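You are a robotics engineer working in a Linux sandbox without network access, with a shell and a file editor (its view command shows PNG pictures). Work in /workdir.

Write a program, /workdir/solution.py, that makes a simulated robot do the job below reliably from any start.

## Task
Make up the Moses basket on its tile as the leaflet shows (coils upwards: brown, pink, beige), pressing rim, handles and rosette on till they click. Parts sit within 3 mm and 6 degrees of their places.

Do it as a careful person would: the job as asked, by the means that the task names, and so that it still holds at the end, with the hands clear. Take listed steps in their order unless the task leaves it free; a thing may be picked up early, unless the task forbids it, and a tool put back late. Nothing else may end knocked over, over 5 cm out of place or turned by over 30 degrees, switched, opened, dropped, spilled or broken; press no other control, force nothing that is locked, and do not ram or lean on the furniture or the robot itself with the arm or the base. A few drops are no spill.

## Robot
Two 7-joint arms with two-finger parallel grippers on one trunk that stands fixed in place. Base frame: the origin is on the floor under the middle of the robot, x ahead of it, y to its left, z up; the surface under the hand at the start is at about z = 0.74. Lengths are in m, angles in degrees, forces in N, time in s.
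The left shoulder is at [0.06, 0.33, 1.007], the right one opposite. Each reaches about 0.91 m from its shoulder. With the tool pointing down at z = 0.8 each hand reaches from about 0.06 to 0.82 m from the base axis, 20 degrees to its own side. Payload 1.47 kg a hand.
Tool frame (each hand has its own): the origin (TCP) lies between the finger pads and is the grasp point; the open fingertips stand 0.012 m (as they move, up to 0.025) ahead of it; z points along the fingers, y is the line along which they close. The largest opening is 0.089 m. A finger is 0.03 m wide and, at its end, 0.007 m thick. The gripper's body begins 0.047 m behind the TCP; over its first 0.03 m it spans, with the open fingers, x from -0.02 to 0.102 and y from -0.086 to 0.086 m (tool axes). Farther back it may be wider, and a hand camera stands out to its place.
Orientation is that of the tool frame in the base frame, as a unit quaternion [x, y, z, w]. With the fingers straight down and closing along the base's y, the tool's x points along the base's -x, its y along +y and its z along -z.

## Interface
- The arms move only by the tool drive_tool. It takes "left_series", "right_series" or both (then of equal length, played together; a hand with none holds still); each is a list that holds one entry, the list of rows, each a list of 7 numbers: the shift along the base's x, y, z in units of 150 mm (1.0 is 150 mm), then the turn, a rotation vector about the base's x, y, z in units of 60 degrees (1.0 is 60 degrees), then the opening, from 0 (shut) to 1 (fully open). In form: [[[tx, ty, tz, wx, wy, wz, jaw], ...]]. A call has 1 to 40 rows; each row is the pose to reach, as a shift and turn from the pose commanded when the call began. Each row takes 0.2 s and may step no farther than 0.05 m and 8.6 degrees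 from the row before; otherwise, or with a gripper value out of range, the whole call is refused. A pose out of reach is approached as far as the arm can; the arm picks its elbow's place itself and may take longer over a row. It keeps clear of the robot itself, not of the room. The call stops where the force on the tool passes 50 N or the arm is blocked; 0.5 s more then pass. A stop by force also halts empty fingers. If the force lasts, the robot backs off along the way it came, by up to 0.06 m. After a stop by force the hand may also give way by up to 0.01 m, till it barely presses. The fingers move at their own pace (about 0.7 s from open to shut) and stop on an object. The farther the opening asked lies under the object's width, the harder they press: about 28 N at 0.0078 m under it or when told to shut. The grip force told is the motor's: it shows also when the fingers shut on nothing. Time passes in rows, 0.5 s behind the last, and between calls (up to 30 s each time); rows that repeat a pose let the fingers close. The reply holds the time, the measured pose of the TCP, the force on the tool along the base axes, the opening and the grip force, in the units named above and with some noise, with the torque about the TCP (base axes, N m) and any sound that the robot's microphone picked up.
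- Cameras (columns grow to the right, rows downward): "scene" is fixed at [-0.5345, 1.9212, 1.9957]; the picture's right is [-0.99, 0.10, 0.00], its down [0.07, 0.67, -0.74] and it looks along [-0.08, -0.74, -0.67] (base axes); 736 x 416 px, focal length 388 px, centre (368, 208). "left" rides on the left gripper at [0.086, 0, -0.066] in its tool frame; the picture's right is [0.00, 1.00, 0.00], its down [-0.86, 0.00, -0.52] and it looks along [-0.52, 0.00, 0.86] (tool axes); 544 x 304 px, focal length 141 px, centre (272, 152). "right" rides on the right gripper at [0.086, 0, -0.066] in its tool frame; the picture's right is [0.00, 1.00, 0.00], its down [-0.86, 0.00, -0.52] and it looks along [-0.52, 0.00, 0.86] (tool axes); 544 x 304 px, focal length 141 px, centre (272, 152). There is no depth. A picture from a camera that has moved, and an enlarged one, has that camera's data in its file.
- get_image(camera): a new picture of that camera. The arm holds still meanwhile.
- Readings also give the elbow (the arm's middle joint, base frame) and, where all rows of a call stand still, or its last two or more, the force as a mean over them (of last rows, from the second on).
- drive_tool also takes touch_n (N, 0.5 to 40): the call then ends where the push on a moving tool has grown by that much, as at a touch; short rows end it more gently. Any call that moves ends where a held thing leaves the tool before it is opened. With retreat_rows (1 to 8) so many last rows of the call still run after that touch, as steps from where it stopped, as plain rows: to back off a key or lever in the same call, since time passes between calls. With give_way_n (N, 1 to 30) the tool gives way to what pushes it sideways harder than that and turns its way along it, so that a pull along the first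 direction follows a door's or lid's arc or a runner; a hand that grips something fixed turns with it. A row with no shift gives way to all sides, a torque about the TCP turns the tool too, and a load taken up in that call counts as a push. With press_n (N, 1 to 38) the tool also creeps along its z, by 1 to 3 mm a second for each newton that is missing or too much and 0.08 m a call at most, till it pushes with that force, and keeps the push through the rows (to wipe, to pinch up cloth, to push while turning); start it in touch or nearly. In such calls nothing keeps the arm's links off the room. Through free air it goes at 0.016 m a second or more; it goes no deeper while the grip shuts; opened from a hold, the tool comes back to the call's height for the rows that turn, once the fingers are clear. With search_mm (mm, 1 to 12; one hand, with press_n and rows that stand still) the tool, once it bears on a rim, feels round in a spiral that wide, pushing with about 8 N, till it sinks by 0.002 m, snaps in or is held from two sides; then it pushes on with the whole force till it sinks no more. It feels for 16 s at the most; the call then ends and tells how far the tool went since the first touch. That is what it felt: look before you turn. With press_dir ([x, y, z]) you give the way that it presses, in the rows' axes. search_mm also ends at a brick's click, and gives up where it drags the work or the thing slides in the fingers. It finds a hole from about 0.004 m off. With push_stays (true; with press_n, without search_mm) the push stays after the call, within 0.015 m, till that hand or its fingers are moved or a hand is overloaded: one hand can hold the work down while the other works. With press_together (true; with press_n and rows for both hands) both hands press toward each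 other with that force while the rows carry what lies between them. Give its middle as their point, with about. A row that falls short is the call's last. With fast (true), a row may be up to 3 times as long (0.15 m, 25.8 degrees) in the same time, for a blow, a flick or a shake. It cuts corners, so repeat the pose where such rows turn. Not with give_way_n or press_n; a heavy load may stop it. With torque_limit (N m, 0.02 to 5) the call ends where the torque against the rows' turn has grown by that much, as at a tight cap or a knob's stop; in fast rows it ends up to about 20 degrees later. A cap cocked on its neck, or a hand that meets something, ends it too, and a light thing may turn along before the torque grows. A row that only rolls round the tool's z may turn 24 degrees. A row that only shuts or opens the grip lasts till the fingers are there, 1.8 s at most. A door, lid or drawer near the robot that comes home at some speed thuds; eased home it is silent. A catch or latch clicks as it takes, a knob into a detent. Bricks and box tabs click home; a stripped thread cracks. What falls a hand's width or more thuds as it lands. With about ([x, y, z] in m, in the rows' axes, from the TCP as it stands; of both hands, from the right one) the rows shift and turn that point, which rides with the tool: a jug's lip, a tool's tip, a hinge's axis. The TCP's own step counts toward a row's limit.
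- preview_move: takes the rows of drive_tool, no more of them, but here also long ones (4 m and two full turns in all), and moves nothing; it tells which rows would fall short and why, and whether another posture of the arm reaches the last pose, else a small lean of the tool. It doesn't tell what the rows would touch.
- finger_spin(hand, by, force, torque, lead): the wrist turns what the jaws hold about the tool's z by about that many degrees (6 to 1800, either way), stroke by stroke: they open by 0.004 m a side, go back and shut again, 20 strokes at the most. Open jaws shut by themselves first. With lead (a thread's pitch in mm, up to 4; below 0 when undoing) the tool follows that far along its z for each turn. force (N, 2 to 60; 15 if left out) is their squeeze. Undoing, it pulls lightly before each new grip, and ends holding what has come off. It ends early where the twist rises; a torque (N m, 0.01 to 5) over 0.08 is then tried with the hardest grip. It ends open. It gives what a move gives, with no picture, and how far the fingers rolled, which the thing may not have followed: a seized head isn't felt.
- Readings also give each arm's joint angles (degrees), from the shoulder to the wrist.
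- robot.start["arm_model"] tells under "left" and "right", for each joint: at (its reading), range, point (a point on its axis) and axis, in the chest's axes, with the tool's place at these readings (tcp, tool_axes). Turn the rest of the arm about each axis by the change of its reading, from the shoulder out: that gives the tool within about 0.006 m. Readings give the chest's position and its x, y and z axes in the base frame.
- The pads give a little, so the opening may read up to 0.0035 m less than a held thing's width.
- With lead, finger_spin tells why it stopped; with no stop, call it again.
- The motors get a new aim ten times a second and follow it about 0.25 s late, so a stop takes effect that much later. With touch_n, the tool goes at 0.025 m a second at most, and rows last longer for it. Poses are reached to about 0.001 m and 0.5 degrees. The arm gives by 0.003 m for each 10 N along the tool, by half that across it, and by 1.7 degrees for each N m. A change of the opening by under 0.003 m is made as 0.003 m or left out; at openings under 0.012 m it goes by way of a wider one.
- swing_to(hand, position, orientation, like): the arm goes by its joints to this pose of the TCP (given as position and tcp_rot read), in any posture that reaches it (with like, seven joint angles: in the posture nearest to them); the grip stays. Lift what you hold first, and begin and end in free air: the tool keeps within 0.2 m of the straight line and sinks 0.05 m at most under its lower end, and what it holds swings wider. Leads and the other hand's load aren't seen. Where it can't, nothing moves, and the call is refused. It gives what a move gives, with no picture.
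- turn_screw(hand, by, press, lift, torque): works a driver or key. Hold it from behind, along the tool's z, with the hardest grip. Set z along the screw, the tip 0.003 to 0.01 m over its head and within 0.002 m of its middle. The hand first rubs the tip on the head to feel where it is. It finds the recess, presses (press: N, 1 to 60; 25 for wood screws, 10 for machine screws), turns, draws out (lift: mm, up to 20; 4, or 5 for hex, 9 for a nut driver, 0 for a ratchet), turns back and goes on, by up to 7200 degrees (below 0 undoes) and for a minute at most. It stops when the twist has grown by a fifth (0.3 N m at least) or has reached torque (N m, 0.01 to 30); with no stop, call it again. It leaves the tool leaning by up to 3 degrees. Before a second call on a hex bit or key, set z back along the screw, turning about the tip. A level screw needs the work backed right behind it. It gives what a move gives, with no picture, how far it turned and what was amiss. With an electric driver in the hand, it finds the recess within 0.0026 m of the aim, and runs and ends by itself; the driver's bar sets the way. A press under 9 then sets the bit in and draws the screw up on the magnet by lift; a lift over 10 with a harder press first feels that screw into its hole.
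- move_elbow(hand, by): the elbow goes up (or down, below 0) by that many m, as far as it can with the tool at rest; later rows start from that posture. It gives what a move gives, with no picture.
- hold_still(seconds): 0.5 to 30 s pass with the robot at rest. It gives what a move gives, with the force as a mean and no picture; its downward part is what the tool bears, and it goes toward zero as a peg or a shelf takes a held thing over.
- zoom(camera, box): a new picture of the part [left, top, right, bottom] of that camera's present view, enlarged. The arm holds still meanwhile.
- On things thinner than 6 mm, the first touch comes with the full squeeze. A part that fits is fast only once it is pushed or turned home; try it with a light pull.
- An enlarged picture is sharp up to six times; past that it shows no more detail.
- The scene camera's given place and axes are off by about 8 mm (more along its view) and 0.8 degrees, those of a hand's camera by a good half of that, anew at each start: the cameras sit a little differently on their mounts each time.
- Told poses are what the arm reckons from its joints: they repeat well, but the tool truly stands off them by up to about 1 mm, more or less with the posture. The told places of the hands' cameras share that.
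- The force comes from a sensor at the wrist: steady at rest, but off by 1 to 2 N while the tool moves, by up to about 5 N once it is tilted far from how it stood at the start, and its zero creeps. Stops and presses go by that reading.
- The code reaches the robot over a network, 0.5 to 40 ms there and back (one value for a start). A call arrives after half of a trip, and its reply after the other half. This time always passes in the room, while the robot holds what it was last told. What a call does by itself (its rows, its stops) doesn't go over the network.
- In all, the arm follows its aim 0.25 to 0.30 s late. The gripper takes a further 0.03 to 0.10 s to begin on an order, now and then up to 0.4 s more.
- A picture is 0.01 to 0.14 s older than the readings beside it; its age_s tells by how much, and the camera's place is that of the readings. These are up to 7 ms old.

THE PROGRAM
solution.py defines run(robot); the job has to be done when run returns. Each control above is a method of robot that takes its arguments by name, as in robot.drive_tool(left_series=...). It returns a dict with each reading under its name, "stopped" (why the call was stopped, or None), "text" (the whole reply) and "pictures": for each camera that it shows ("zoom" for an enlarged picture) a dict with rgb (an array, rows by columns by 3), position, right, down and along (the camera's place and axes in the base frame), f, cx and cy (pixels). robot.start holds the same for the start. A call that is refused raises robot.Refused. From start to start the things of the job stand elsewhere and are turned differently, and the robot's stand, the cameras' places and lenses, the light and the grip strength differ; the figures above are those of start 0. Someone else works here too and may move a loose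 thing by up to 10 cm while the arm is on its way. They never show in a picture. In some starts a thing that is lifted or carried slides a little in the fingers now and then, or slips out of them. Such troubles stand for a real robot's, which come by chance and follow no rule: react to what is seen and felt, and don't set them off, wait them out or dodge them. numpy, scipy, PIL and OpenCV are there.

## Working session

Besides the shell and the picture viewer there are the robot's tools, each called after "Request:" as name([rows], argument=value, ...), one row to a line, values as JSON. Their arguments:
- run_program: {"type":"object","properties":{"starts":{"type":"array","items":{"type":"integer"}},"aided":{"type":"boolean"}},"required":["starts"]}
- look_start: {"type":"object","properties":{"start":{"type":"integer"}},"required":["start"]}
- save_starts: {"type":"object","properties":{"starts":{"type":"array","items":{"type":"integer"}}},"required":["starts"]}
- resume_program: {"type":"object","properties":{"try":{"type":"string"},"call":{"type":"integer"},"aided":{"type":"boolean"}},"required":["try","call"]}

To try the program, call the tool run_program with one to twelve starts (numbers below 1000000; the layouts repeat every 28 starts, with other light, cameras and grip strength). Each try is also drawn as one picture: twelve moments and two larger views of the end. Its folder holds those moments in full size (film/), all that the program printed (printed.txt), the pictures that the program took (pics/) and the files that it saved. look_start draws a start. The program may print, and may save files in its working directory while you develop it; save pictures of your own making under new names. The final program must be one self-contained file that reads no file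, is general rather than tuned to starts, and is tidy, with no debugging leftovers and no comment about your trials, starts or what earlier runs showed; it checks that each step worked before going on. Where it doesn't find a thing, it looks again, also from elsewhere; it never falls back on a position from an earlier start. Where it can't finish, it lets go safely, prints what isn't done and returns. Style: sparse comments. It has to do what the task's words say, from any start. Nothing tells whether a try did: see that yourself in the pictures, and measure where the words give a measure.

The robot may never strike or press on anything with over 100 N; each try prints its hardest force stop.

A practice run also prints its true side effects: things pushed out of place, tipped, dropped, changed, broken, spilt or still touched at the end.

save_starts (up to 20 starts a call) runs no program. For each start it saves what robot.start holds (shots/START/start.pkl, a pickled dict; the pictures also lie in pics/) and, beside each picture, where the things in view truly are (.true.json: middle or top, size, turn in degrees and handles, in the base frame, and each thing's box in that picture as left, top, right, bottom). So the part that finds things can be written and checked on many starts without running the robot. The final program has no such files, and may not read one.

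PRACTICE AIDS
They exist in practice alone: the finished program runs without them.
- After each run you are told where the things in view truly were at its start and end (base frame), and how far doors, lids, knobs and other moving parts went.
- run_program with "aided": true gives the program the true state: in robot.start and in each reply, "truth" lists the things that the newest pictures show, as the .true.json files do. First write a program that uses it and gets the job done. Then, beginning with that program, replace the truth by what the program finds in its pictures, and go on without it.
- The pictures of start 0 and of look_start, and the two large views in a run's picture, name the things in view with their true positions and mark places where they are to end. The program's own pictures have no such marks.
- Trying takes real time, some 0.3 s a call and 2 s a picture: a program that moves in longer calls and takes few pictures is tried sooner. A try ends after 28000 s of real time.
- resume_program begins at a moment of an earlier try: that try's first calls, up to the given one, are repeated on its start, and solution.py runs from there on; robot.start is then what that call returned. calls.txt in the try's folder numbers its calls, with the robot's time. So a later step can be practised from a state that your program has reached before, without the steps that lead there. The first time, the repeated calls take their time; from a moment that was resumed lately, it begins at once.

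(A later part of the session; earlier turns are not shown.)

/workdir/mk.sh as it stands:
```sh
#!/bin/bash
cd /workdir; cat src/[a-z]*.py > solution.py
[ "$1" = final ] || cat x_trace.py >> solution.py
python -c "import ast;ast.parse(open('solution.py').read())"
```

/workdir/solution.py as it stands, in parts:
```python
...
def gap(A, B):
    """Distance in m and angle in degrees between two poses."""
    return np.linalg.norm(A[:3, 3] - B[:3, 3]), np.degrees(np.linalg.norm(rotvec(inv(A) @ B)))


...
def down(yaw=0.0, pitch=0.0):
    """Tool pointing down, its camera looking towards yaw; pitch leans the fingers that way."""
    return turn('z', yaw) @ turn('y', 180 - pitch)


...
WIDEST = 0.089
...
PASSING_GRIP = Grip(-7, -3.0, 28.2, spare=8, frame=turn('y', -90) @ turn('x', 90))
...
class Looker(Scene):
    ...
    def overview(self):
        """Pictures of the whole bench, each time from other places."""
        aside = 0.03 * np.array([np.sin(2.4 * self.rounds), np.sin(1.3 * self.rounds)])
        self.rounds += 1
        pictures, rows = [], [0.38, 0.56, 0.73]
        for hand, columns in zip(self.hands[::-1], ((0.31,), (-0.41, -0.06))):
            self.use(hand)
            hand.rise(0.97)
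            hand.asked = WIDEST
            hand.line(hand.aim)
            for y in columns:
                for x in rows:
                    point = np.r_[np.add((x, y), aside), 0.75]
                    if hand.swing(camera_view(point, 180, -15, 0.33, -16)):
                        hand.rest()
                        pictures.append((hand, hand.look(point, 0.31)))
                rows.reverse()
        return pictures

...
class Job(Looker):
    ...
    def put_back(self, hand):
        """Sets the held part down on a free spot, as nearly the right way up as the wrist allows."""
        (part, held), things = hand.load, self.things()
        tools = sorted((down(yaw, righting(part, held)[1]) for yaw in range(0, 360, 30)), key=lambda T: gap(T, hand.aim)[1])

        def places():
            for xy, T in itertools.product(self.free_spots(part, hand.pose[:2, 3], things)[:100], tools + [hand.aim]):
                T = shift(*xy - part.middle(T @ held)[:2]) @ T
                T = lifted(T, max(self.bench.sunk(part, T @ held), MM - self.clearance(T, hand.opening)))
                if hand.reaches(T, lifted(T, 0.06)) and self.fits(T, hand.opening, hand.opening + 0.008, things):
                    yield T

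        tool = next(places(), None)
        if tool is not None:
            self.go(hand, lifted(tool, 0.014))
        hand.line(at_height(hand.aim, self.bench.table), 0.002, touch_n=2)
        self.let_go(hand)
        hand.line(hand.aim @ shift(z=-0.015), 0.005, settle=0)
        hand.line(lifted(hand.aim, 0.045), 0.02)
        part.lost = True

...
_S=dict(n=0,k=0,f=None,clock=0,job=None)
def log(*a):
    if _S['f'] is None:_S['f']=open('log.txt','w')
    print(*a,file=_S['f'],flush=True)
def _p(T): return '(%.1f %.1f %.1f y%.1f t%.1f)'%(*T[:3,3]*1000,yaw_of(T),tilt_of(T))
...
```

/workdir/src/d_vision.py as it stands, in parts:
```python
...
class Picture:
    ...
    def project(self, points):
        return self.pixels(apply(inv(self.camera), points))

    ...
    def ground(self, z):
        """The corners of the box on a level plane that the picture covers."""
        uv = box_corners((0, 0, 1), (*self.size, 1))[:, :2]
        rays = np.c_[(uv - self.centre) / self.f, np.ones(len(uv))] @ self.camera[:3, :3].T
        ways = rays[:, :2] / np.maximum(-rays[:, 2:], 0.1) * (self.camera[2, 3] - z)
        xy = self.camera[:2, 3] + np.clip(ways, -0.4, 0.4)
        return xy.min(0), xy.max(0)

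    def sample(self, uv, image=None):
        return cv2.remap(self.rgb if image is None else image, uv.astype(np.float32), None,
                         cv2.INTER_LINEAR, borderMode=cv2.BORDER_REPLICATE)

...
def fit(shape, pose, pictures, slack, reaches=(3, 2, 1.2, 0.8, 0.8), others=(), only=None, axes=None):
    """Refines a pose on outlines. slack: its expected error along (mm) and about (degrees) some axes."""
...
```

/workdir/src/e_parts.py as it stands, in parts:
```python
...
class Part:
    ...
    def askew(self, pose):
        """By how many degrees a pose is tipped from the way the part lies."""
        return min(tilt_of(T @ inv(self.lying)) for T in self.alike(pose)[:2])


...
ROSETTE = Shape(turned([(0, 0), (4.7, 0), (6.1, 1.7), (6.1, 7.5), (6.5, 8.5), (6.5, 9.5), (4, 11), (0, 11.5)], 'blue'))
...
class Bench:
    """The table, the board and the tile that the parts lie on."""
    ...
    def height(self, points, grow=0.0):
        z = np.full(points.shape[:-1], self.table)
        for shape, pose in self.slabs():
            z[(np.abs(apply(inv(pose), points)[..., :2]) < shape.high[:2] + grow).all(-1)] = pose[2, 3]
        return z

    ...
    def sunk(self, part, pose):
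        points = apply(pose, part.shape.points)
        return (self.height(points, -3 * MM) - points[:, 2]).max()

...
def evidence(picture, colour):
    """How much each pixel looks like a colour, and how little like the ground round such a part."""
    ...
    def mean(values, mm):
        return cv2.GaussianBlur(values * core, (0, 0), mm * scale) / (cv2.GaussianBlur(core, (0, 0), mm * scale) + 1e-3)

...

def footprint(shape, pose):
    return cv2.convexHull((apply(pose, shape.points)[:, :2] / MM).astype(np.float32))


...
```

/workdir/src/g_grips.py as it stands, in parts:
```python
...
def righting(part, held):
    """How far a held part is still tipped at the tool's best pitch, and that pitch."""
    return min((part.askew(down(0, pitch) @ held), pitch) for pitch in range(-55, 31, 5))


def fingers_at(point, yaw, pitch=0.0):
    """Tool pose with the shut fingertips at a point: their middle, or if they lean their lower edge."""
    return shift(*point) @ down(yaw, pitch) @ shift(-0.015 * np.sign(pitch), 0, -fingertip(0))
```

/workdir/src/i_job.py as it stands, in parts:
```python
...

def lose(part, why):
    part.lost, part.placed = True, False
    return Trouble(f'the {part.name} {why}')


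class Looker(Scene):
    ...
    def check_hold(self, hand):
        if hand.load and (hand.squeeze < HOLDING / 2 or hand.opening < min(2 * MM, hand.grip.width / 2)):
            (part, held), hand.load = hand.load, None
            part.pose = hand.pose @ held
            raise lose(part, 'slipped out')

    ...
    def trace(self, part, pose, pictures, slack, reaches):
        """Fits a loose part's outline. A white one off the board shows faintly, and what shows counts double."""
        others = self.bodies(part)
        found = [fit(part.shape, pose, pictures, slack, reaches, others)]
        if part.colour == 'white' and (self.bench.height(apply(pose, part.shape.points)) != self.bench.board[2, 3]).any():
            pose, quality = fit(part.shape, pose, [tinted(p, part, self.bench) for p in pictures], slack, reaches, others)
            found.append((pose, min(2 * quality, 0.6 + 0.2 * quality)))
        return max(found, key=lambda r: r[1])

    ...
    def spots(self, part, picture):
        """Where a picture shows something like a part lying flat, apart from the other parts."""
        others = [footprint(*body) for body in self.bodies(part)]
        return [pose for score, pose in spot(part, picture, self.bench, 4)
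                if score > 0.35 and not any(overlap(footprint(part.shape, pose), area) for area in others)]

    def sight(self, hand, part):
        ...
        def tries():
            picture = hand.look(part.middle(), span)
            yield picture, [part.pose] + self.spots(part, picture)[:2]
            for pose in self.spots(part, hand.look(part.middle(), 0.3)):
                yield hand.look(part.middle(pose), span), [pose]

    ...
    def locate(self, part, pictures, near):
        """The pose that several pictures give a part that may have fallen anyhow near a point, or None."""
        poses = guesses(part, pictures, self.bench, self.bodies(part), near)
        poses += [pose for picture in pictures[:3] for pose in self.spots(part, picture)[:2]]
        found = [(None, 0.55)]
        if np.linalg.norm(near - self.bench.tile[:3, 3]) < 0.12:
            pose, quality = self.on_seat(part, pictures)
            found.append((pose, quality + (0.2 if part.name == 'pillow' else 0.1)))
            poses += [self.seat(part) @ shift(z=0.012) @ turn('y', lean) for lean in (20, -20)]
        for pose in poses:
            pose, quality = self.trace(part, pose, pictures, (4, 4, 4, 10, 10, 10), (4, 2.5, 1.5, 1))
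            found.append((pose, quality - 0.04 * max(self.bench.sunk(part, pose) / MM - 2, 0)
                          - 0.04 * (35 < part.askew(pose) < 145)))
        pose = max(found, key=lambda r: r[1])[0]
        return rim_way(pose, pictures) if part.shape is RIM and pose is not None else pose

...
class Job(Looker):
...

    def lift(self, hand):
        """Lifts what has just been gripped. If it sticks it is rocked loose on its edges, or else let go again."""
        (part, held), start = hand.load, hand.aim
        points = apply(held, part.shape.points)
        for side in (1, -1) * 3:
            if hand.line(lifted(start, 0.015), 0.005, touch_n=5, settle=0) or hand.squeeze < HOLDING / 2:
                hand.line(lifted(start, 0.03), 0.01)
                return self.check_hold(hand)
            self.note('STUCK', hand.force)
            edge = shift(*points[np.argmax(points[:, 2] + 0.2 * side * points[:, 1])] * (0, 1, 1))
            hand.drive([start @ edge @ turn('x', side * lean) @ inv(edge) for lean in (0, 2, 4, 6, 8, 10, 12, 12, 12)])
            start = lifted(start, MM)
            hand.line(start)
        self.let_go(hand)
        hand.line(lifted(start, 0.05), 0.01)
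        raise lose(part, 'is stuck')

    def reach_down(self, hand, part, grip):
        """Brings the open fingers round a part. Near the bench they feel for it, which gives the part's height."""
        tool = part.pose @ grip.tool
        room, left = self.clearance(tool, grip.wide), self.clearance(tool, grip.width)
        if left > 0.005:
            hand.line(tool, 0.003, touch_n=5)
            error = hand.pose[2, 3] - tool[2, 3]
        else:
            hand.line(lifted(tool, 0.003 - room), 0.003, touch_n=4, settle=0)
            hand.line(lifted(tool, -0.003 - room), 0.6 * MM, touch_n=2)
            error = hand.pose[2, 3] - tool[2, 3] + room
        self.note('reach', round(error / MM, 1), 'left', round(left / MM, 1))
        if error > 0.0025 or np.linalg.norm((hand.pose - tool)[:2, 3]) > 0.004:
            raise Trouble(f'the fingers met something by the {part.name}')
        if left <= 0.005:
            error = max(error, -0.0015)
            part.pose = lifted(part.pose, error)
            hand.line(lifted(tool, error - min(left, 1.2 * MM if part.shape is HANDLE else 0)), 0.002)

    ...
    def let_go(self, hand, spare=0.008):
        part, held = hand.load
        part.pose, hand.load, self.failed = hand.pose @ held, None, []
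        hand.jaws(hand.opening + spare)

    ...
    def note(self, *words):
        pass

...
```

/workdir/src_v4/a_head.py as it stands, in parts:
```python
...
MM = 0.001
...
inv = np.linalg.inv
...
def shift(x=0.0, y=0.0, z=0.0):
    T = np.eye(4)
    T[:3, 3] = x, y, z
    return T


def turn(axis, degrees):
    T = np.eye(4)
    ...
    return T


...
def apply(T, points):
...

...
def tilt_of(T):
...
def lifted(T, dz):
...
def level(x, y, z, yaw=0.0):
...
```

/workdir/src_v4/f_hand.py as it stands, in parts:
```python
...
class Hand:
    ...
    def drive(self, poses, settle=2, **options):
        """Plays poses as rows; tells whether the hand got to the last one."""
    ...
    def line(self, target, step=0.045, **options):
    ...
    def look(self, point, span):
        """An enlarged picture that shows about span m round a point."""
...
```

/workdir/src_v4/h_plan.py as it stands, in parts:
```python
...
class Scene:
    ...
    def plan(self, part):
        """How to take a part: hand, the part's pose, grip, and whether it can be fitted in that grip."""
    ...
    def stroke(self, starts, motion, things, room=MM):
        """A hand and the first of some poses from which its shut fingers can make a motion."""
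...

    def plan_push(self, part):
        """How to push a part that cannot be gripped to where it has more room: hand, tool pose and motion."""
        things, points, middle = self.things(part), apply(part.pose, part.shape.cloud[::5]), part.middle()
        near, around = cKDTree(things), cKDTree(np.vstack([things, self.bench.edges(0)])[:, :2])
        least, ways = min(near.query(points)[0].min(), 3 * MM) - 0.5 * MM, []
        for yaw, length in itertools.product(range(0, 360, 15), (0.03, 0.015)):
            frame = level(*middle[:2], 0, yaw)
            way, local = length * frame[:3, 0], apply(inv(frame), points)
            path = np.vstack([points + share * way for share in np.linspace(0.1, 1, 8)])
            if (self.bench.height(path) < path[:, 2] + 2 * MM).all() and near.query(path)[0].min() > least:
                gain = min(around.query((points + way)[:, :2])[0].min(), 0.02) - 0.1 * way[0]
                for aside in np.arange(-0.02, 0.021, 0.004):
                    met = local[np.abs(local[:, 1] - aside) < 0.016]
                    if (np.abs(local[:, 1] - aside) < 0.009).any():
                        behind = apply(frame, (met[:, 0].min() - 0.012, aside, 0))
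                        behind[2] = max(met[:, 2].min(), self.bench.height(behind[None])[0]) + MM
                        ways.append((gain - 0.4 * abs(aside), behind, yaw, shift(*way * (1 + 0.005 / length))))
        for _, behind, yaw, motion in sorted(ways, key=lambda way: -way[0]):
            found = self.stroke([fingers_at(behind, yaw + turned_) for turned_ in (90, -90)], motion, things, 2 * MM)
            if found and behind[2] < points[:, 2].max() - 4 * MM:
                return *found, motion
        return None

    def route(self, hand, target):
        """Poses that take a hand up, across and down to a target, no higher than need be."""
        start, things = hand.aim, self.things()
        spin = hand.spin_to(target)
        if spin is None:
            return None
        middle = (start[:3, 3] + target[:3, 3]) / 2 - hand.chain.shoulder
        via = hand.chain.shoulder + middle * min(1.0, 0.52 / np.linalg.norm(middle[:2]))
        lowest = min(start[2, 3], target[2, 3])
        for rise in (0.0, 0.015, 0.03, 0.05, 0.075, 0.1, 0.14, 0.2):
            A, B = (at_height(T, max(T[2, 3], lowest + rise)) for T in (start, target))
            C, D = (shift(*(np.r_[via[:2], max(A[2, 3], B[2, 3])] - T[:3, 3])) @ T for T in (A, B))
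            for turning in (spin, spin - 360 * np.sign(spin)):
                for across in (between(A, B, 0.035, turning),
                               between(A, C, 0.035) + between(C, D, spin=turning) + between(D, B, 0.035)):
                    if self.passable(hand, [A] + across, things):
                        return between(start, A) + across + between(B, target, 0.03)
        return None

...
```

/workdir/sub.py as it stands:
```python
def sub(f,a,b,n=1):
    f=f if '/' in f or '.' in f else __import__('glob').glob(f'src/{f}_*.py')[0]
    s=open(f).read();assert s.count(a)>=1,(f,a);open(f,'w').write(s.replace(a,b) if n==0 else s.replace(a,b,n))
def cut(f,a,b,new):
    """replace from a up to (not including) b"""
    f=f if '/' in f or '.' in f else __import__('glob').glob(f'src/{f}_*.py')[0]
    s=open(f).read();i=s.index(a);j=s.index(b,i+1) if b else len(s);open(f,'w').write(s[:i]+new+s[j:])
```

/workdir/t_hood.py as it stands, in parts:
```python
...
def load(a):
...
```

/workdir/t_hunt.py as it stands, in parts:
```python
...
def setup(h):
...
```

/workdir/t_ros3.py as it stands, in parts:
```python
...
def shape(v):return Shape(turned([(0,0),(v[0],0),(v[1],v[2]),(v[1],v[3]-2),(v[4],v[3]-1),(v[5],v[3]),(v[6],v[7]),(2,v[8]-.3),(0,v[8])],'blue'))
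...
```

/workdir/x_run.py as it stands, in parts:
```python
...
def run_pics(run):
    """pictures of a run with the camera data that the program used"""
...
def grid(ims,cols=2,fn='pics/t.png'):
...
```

```bash
cd /workdir && f=$(grep -l "rim is stuck" runs/031_*/log.txt); echo $f; grep -B22 -A6 "rim is stuck" $f | grep -v "fit[0-9]" | cut -c1-160; grep -h "HUNT rosette\|plan rosette\|TRUE ribbon" runs/029_start12/log.txt | head -20 | cut -c1-150
```

```text
runs/031_start16/log.txt
     #205 339.3s drive l 3  [693.2  -1.3 806.5] F [0.  0.5 0.1] op 70.8/0.1  
     #207 340.6s drive l 1  [693.6  -0.6 801.3] F [0.  0.7 0.2] op 70.8/0.1  
     #208 343.1s drive l 10 {'touch_n': 4} [697.2   3.8 772.8] F [0.1 0.4 0.1] op 70.8/0.0  
     #209 345.2s drive l 13 {'touch_n': 2} [697.    4.  769.3] F [0.2 0.6 0.7] op 70.8/0.2 STOP stopped in row 8 (left hand): the force on the tool changed by a
  NOTE reach -0.5 left 1.2
     #210 346.6s drive l 4  [697.2   4.  773.3] F [0.1 0.5 0.2] op 70.8/0.1  
     #211 347.7s drive l 2  [697.4   4.4 773.4] F [-0.1  0.5  0.1] op 60.8/0.1  
     #212 348.6s drive l 2  [697.5   4.4 773.6] F [-0.2  0.6  0.7] op 57.6/1.7  
   held off by [-0.44  0.17 -0.01] [-0.07 -0.47  0.35]
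     #214 349.8s drive l 4 {'touch_n': 5} [698.    4.3 782.1] F [-0.1  0.4 -0.1] op 57.6/2.0 STOP stopped in row 3 (left hand): the held thing left the tool; th
  NOTE STUCK [-0.1  0.4 -0.1]
     #215 351.3s drive l 5  [697.5   4.1 773.8] F [0.2 0.7 0.3] op 57.6/1.8  
     #216 352.4s drive l 2  [697.5   4.  773.8] F [-0.1  0.6  0.1] op 65.6/0.1  
     #217 354.6s drive l 8  [697.6   4.  823.7] F [0.  0.6 0. ] op 65.6/0.1  
  NOTE TROUBLE the rim is stuck
== step rim #217
  hunt rim [694.45  -0.29 756.3 ] #217
     #218 356.3s drive l 6  [671.1  17.1 969.7] F [0.1 0.5 0.1] op 65.6/0.1  
     #220 360.7s drive r 4  [ 299.9 -380.  1079.9] F [-0.4  0.5  0. ] op 88.8/0.2  
     #221 366.4s drive r 25  [675.2  10.4 868.6] F [-0.3  0.2 -0.2] op 88.8/0.1  
     #223 372.4s drive r 27  [644.4  -0.1 889.6] F [-0.2  0.5 -0.2] op 88.8/0.0  
   plan rosette (704.9 328.1 749.1 y0.0 t0.0) ('left', 'pitch', 0.0, 'width 12.0', True)
   TRUE ribbon rosette [612. -42. 765.  76.  89.]
  HUNT rosette (612.8 -40.9 760.4 y-72.4 t27.0) [611.87 -43.37 765.57] true [612. -42. 765.  75.  90.]
   plan rosette (612.8 -40.9 760.4 y-72.4 t27.0) ('right', 'pitch', -12, 'width 12.0', False)
   plan rosette (612.3 -42.1 759.1 y-84.6 t0.0) ('right', 'pitch', -12, 'width 12.0', False)
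   TRUE ribbon rosette [612. -33. 765. 130.  86.]
   plan rosette (612.0 -42.4 759.1 y-85.4 t0.0) ('right', 'pitch', -12, 'width 12.0', False)
  HUNT rosette (610.5 -29.7 762.0 y-114.2 t49.2) [611.99 -33.77 765.76] true [612. -33. 765. 130.  86.]
   plan rosette (610.5 -29.7 762.0 y-114.2 t49.2) ('right', 'pitch', -12, 'width 12.0', False)
   plan rosette (609.8 -29.6 762.1 y-108.2 t50.7) None
  HUNT rosette (609.4 -29.6 767.1 y-178.8 t120.4) [612.   -33.84 764.15] true [612. -33. 765. 130.  86.]
   plan rosette (609.4 -29.6 767.1 y-178.8 t120.4) None
  HUNT rosette (616.4 -31.8 766.0 y-65.7 t97.4) [611.2  -34.01 765.25] true [612. -33. 765. 130.  86.]
   plan rosette (616.4 -31.8 766.0 y-65.7 t97.4) None
  HUNT rosette (610.5 -29.6 762.0 y-112.5 t48.6) [611.89 -33.68 765.82] true [612. -33. 765. 130.  86.]
   plan rosette (610.5 -29.6 762.0 y-112.5 t48.6) None
  HUNT rosette (616.3 -31.9 766.4 y-62.0 t101.9) [611.14 -34.18 765.25] true [612. -33. 765. 130.  86.]
   plan rosette (616.3 -31.9 766.4 y-62.0 t101.9) None
  HUNT rosette (610.8 -29.3 762.4 y-115.9 t59.7) [611.93 -34.12 765.35] true [612. -33. 765. 130.  86.]
   plan rosette (610.8 -29.3 762.4 y-115.9 t59.7) None
```

```bash
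cd /workdir && python - <<'E'
from sub import *
cut('i','    def lift(self, hand):','    def reach_down','''    def lift(self, hand):
        """Lifts what has just been gripped. If it sticks it is rocked loose on its edges, or else let go again."""
        (part, held), start = hand.load, hand.aim
        points = apply(held, part.shape.points)
        for side in (1, -1) * 3:
            if hand.line(lifted(start, 0.015), 0.005, touch_n=5, settle=0):
                hand.line(lifted(start, 0.03), 0.01)
                return self.check_hold(hand)
            if 'force' not in str(hand.reply['stopped']):
                break
            self.note('STUCK', hand.force)
            edge = shift(*points[np.argmax(points[:, 2] + 0.2 * side * points[:, 1])] * (0, 1, 1))
            hand.drive([start @ edge @ turn('x', side * lean) @ inv(edge) for lean in (0, 2, 4, 6, 8, 10, 12, 12, 12)])
            start = lifted(start, MM)
            hand.line(start)
        hand.line(start, 0.003, touch_n=2)
        self.let_go(hand)
        hand.line(lifted(start, 0.05), 0.01)
        raise lose(part, 'did not come up')

''')
E
cat > t_rs.py <<'E'
from x_run import *
d,P=run_pics(sys.argv[1]);ims=[]
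H=[h for h in d['hunts'] if h['part']=='rosette']
for h in [H[int(i)] for i in sys.argv[2:]]:
    print(h['true'],h['pics'])
    for k in h['pics'][-8:]:
        p=P[k];u=p.project(h['true'][:3]/1000);s=p.f/apply(inv(p.camera),h['true'][:3]/1000)[2]*.014
        M=np.array([[80/s,0,80-u[0]*80/s],[0,80/s,80-u[1]*80/s]])
        ims.append(cv2.warpAffine(p.rgb[:,:,::-1].astype('u1'),M,(160,160),flags=cv2.INTER_CUBIC))
    ims+=[ims[0]*0]*(-len(ims)%8)
grid(ims,8)
E
python t_rs.py 029_12 0 1 2 3
```

```text
[612. -42. 765.  75.  90.] [1134, 1136, 1138, 1140, 1142, 1146, 1148, 1150, 1152]
[612. -33. 765. 130.  86.] [1209, 1211, 1213, 1215, 1217, 1221, 1223, 1225, 1227]
[612. -33. 765. 130.  86.] [1232, 1234, 1236, 1238, 1240, 1244, 1246, 1248, 1250]
[612. -33. 765. 130.  86.] [1253, 1255, 1257, 1259, 1261, 1265, 1267, 1269, 1271]
```

View /workdir/pics/t.png

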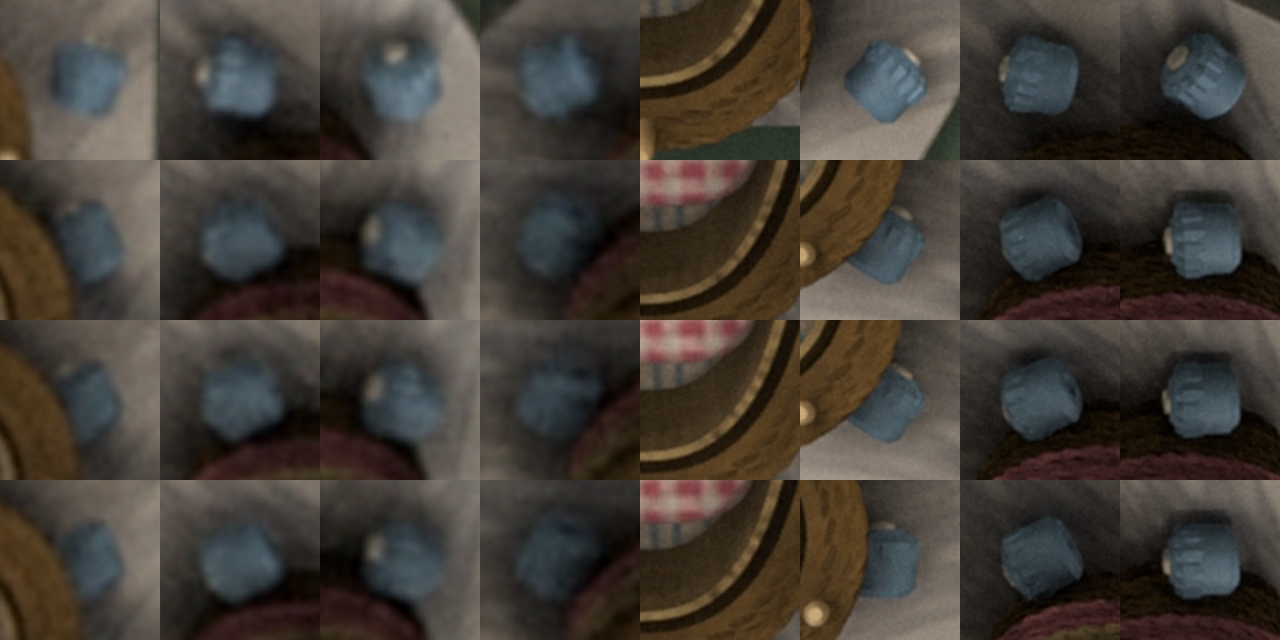

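```bash
cd /workdir && python - <<'E'
from sub import *
sub('e','''def footprint(shape, pose):''','''def pearl(rosette, pictures):
    """How much pictures bear out (up to 1) or belie (down to -1) that the rosette's pale pearl is at its top."""
    t, votes = np.linspace(0, 2 * np.pi, 12, endpoint=False), []
    for picture in pictures:
        way = picture.camera[:3, 3] - rosette[:3, 3]
        facing = rosette[:3, 2] @ way / np.linalg.norm(way)
        if abs(facing) > 0.35:
            rounds = np.array([np.c_[r * np.cos(t), r * np.sin(t), 0 * t + 11.5 * (facing > 0)] for r in (0.8, 4.2)])
            blue = picture.sample(picture.project(apply(rosette, rounds * MM)), evidence(picture, 'blue'))
            middle, round_it = blue[..., 0].mean(1)
            votes.append(round_it * (1 - 2 * middle if facing > 0 else middle - 1))
    return sum(votes) / max(len(votes), 1)


def footprint(shape, pose):''')
E
cat > t_pearl.py <<'E'
from x_run import *
for run in sys.argv[1:]:
    d,P=run_pics(run);o=[]
    for k,r in sorted(d['fits'].items()):
        if r['name']=='rosette' and r['who']=='trace' and r['q']>.6 and len(o)<6:
            ps=[P[n] for n in r['pics']];m=shift(*ROSETTE.middle)
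            o.append('%.2f/%.2f'%(pearl(r['T'],ps),pearl(r['T']@m@turn('x',180)@inv(m),ps)))
    print(run,*o)
E
python t_pearl.py 031_0 031_2 031_4 031_5 031_9 031_11 031_12 031_14 031_15 031_16 031_17 031_18 029_6 029_8 029_25
```

```text
031_0 1.00/-1.00 1.00/-1.00 1.00/-1.00 1.00/-1.00 1.00/-1.00 1.00/-1.00
031_2 1.00/-1.00 1.00/-1.00 1.00/-1.00 1.00/-1.00 0.82/-0.82 0.83/-0.83
031_4 1.00/-1.00 1.00/-1.00 1.00/-1.00 1.00/-1.00 0.75/-0.75 0.78/-0.78
031_5 1.00/-1.00 1.00/-1.00 1.00/-1.00 1.00/-1.00 1.00/-1.00 1.00/-1.00
031_9 1.00/-1.00 1.00/-1.00 1.00/-1.00 1.00/-1.00 0.75/-0.75 0.78/-0.78
031_11 1.00/-1.00 1.00/-1.00 1.00/-1.00 1.00/-1.00 1.00/-1.00 1.00/-1.00
031_12 1.00/-1.00 1.00/-1.00 1.00/-1.00 1.00/-1.00 0.73/-0.73 0.75/-0.75
031_14 1.00/-1.00 1.00/-1.00 1.00/-1.00 1.00/-1.00 0.68/-0.68 0.71/-0.71
031_15 1.00/-1.00 1.00/-1.00 1.00/-1.00 1.00/-1.00 0.75/-0.75 0.76/-0.76
031_16 1.00/-1.00 1.00/-1.00 1.00/-1.00 1.00/-1.00 0.74/-0.74 0.79/-0.79
031_17 1.00/-1.00 1.00/-1.00 1.00/-1.00 1.00/-1.00 0.76/-0.76 0.81/-0.81
031_18 1.00/-1.00 1.00/-1.00 1.00/-1.00 1.00/-1.00 0.73/-0.73 0.80/-0.80
029_6 1.00/-1.00 1.00/-1.00 1.00/-1.00 1.00/-1.00 0.74/-0.74 0.76/-0.76
029_8 1.00/-1.00 1.00/-1.00 1.00/-1.00 1.00/-1.00 1.00/-1.00 1.00/-1.00
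029_25 1.00/-1.00 1.00/-1.00 1.00/-1.00 1.00/-1.00 1.00/-1.00 1.00/-1.00
```

```bash
cd /workdir && python - <<'E'
from sub import *
sub('i','''        found = [fit(part.shape, pose, pictures, slack, reaches, others)]
        if part.colour == 'white' and''','''        found = [fit(part.shape, pose, pictures, slack, reaches, others)]
        if part.shape is ROSETTE:
            return found[0][0], found[0][1] + 0.25 * pearl(found[0][0], pictures)
        if part.colour == 'white' and''')
sub('i','''        found = [(None, 0.55)]
''','''        if part.shape is ROSETTE:
            middles = [part.middle(self.trace(part, T, pictures, (4, 4, 4, 1, 1, 1), (4, 2))[0]) for T in poses[:1]]
            poses += [shift(*middle) @ stance @ shift(*-ROSETTE.middle) for middle in middles for stance in STANCES]
        found = [(None, 0.55)]
''')
sub('i','''

def lose(part, why):''','''STANCES = [np.eye(4), turn('x', 180)] + [turn('z', yaw) @ turn('y', 88) for yaw in range(0, 360, 30)]


def lose(part, why):''')
sub('i','''            yield picture, [part.pose] + self.spots(part, picture)[:2]
            for pose in self.spots(part, hand.look(part.middle(), 0.3)):
''','''            tipped = part.askew(part.pose) > 35
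            yield picture, [part.pose] + ([] if tipped else self.spots(part, picture)[:2])
            for pose in [] if tipped else self.spots(part, hand.look(part.middle(), 0.3)):
''')
E
cat > t_rh.py <<'E'
from t_hunt import *
for run in sys.argv[1:]:
    d,P=run_pics(run)
    for i,h in enumerate([h for h in d['hunts'] or [] if h['part']=='rosette'][:4]):
        j,part=setup(h);near=np.r_[h['near'][:2],min(h['near'][2],j.bench.tile[2,3]+.015)];t=time.time();o=[]
        for ks in(h['pics'][:5],h['pics'][5:]):
            if not ks:break
            T=j.locate(part,[P[k] for k in ks],near)
            if T is None:o.append(None);break
            near=part.middle(T);o.append('%s axis yaw %.0f tilt %.0f'%((near*1000-h['true'][:3]).round(1),np.degrees(np.arctan2(T[1,2],T[0,2])),tilt_of(T)))
        print(run,i,h['true'],o,'%.0fs'%(time.time()-t),flush=True)
E
python t_rh.py 029_12; grep -l "HUNT rosette" runs/*/log.txt
```

```text
029_12 0 [612. -42. 765.  75.  90.] ['[ 0.5 -1.1  0.5] axis yaw -15 tilt 86', '[ 0.3 -1.   0. ] axis yaw -16 tilt 90'] 13s
029_12 1 [612. -33. 765. 130.  86.] ['[-0.  -0.5  0.6] axis yaw 32 tilt 82', '[ 0.1 -0.7  0.3] axis yaw 29 tilt 86'] 12s
029_12 2 [612. -33. 765. 130.  86.] ['[ 0.1 -0.5  0.6] axis yaw 23 tilt 76', '[ 0.1 -0.4 -0. ] axis yaw 29 tilt 87'] 12s
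029_12 3 [612. -33. 765. 130.  86.] ['[ 0.4 -0.7  0.7] axis yaw 25 tilt 87', '[-0.1 -0.5  0.2] axis yaw 28 tilt 86'] 12s
runs/026_start2/log.txt
runs/026_start9/log.txt
runs/029_start12/log.txt
runs/029_start6/log.txt
```

```bash
cd /workdir && cat > t_chk.py <<'E'
from x_run import *
class R: pass
def restore(run,call=None):
    d=pickle.load(open('runs/%s/dbg.pkl'%run.replace('_','_start'),'rb'));st=pickle.loads(d['checks'][call or max(d['checks'])])
    r=R();r.start=dict(st['start'],pictures={s:dict(rgb=np.zeros((304,544,3)),f=140.6,cx=272,cy=152) for s in('left','right')})
    j=Job(r);j.bench=Bench(*st['bench'])
    for p,x in zip(j.parts,st['parts']):p.__dict__.update(x)
    by={p.name:p for p in j.parts}
    for h,x in zip(j.hands,st['hands']):
        h.__dict__.update(x);h.load=None
    return j,by
def what(j,p,n=4):
    o=[]
    for k in range(n):
        t=time.time();w=j.plan(p)
        if w:o.append('%s pitch %d width %.0f ready %s right %.0f (%.0fs)'%(w[0].side,w[2].pitch,w[2].width*1000,w[3],righting(p,inv(w[2].tool))[0],time.time()-t));break
        w=j.plan_push(p);o.append('push %s'%(w and (w[2][:2,3]*1000).round()))
        if not w:break
        p.pose=w[2]@p.pose
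    return o
E
cat > /tmp/a.py <<'E'
import sys;sys.path.insert(0,'/workdir')
from t_chk import *
j,K=restore('029_12');p=K['rosette'];T=j.bench.tile;print(apply(inv(T),(.612,-.033,.765))*1000)
for xy,yaw in(((.612,-.033),29),((.612,-.042),-15),((.612,-.042),75)):
    p.pose=shift(*xy,.7653)@turn('z',yaw)@turn('y',87)@shift(*-ROSETTE.middle);print(xy,yaw,what(j,p),flush=True)
for loc in((54,0),(0,33),(-30,30),(-54,0),(35,-27)):
  for yaw in(0,90):
    p.pose=T@shift(loc[0]*MM,loc[1]*MM,.0063)@turn('z',yaw)@turn('y',87)@shift(*-ROSETTE.middle);print(loc,yaw,what(j,p),flush=True)
E
timeout 550 python /tmp/a.py
```

```text
[52.   11.83  5.95]
(0.612, -0.033) 29 ['push None']
(0.612, -0.042) -15 ['push [-35.   0.]', 'push [-17.  10.]', 'push [ 17. -10.]', 'push [-17.  10.]']
(0.612, -0.042) 75 ['right pitch -12 width 12 ready False right 45 (3s)']
(54, 0) 0 ['push None']
(54, 0) 90 ['push None']
(0, 33) 0 ['push None']
(0, 33) 90 ['push None']
(-30, 30) 0 ['push None']
(-30, 30) 90 ['push None']
(-54, 0) 0 ['push None']
(-54, 0) 90 ['push None']
(35, -27) 0 ['push None']
(35, -27) 90 ['push None']
```

```bash
cd /workdir && python - <<'E'
from sub import *
cut('h','    def plan_push(self, part):','    def route(','''    def room_round(self, points, things):
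        """How far some points are, seen from above, from things and from edges that rise above their ground."""
        edges = self.bench.edges(0)
        walls = np.vstack([things, edges[edges[:, 2] > self.bench.height(points, -3 * MM).min() + MM]])
        return cKDTree(points[:, :2]).query(walls[:, :2])[0].min()

    def plan_push(self, part):
        """How to push a part that cannot be gripped to where it has more room: hand, tool pose and motion."""
        things, points, middle = self.things(part), apply(part.pose, part.shape.cloud[::5]), part.middle()
        near, ways = cKDTree(things), []
        least = min(near.query(points)[0].min(), 3 * MM) - MM
        for yaw, length in itertools.product(range(0, 360, 15), (0.045, 0.03, 0.015)):
            frame = level(*middle[:2], 0, yaw)
            way, local = length * frame[:3, 0], apply(inv(frame), points)
            path = np.vstack([points + share * way for share in np.linspace(0.1, 1, 10)])
            if (self.bench.height(path) < path[:, 2] + 2 * MM).all() and near.query(path)[0].min() > least:
                gain = min(self.room_round(points + way, things), 0.035) - 0.1 * (way[0] + length)
                for aside in np.arange(-0.02, 0.021, 0.002):
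                    met = local[np.abs(local[:, 1] - aside) < 0.016]
                    if (np.abs(local[:, 1] - aside) < 0.011).any():
                        behind = apply(frame, (met[:, 0].min() - 0.012, aside, 0))
                        behind[2] = max(met[:, 2].min(), self.bench.height(behind[None])[0]) + MM
                        ways.append((gain - 0.4 * abs(aside), behind, yaw, shift(*way * (1 + 0.005 / length))))
        for _, behind, yaw, motion in sorted(ways, key=lambda way: -way[0]):
            found = self.stroke([fingers_at(behind, yaw + about) for about in (90, -90)], motion, things, 1.5 * MM)
            if found and behind[2] < points[:, 2].max() - 4 * MM:
                return *found, motion
        return None

''')
sub('t_chk.py',"        w=j.plan_push(p);o.append('push %s'%(w and (w[2][:2,3]*1000).round()))\n        if not w:break\n        p.pose=w[2]@p.pose","        t=time.time();w=j.plan_push(p);o.append('push %s (%.0fs)'%(w and (w[2][:2,3]*1000).round(),time.time()-t))\n        if not w:break\n        p.pose=w[2]@p.pose;p.pose=lifted(p.pose,j.bench.sunk(p,p.pose))")
E
timeout 570 python /tmp/a.py
```

```text
[52.   11.83  5.95]
(0.612, -0.033) 29 ['push [-14. -14.] (6s)', 'push [-34.   9.] (1s)', 'right pitch 0 width 12 ready False right 32 (6s)']
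(0.612, -0.042) -15 ['push [35.  0.] (1s)', 'right pitch 12 width 12 ready False right 20 (9s)']
(0.612, -0.042) 75 ['right pitch -12 width 12 ready False right 45 (3s)']
(54, 0) 0 ['push None (10s)']
(54, 0) 90 ['push [-48. -13.] (1s)', 'right pitch 12 width 12 ready False right 20 (9s)']
(0, 33) 0 ['push [ -0. -50.] (7s)', 'push [ -5. -19.] (1s)', 'right pitch 12 width 12 ready False right 20 (5s)']
(0, 33) 90 ['push [ 0. 50.] (7s)', 'push [-5. 19.] (1s)', 'push [-13.  48.] (1s)', 'left pitch 22 width 12 ready False right 10 (10s)']
(-30, 30) 0 ['push [ 18. -30.] (3s)', 'push [ -5. -19.] (2s)', 'push [ -0. -50.] (1s)', 'right pitch 30 width 12 ready False right 2 (8s)']
(-30, 30) 90 ['push [ 18. -30.] (3s)', 'left pitch 0 width 12 ready False right 32 (5s)']
(-54, 0) 0 ['push None (10s)']
(-54, 0) 90 ['push None (10s)']
(35, -27) 0 ['push [  9. -34.] (2s)', 'right pitch 12 width 12 ready False right 20 (5s)']
(35, -27) 90 ['push [-17.  30.] (2s)', 'left pitch 0 width 12 ready False right 32 (4s)']
```

```bash
cd /workdir && python - <<'E'
from sub import *
sub('i','''        tools = sorted((down(yaw, righting(part, held)[1]) for yaw in range(0, 360, 30)), key=lambda T: gap(T, hand.aim)[1])
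''','''        self.rounds += 1
        tools = [down(100 * self.rounds + yaw, righting(part, held)[1]) for yaw in range(0, 360, 30)]
''')
sub('i','"""Sets the held part down on a free spot, as nearly the right way up as the wrist allows."""','"""Sets the held part down on a free spot, turned anew and as nearly the right way up as the wrist allows."""')
E
cat > x_drop.py <<'E'

# ---- fault injection for practice: lets some parts fall on the way
_go=Job.go
def _go2(s,hand,target):
    if 'drops' not in _S:
        rng=np.random.default_rng(int(abs(np.sum(_S['start']['right_position']))*1e5)+SEED);names=[p.name for p in s.parts]
        _S['drops']={n:rng.uniform(.1,1.0) for n in ('hood',names[9+rng.integers(2)],'rosette',names[rng.integers(8)])};_S['rng']=rng
        log('DROPS',_S['drops'])
    if hand.load and hand.load[0].name in _S['drops'] and not(hand.grip is PASSING_GRIP and _S['rng'].random()<.6):
        path=s.route(hand,target)
        if path and len(path)>3:
            part,held=hand.load;k=int(np.clip(len(path)*_S['drops'].pop(part.name),1,len(path)-1))
            hand.drive(path[:k],settle=0);hand.asked=min(hand.opening+.008,WIDEST);hand.drive(path[k:k+2],settle=3)
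            log('  NOTE DROP',part.name,_p(hand.pose@held));s.check_hold(hand)
    return _go(s,hand,target)
Job.go=_go2
SEED=0
E
sed -i 's/((54,0),(0,33),(-30,30),(-54,0),(35,-27))/((55.5,0),(-55.5,0),(50,14))/; s/^for xy,yaw in.*/for xy,yaw in():/' /tmp/a.py; timeout 500 python /tmp/a.py; ./mk.sh && cat x_drop.py >> solution.py && python lint.py | head
```

```text
[52.   11.83  5.95]
(55.5, 0) 0 ['push [-50.   0.] (1s)', 'right pitch 30 width 12 ready False right 2 (8s)']
(55.5, 0) 90 ['push [-50.   0.] (1s)', 'right pitch 0 width 12 ready False right 32 (10s)']
(-55.5, 0) 0 ['push [-50.   0.] (1s)', 'left pitch 0 width 12 ready False right 32 (6s)']
(-55.5, 0) 90 ['push [-50.   0.] (1s)', 'left pitch 0 width 12 ready False right 32 (9s)']
(50, 14) 0 ['push None (11s)']
(50, 14) 90 ['push [-48. -13.] (1s)', 'right pitch 0 width 12 ready False right 32 (4s)']
unused r in oval
unused tangent in find_edges
unused lines in find_edges
unused own in find_edges
unused T in errors
unused s in edges
unused t in pearl
unused to_camera in known_scene
unused only in calibrate
unused flat in pinches
```

```bash
cd /workdir && cp -r src src_v5
```

```text
(no output)
```

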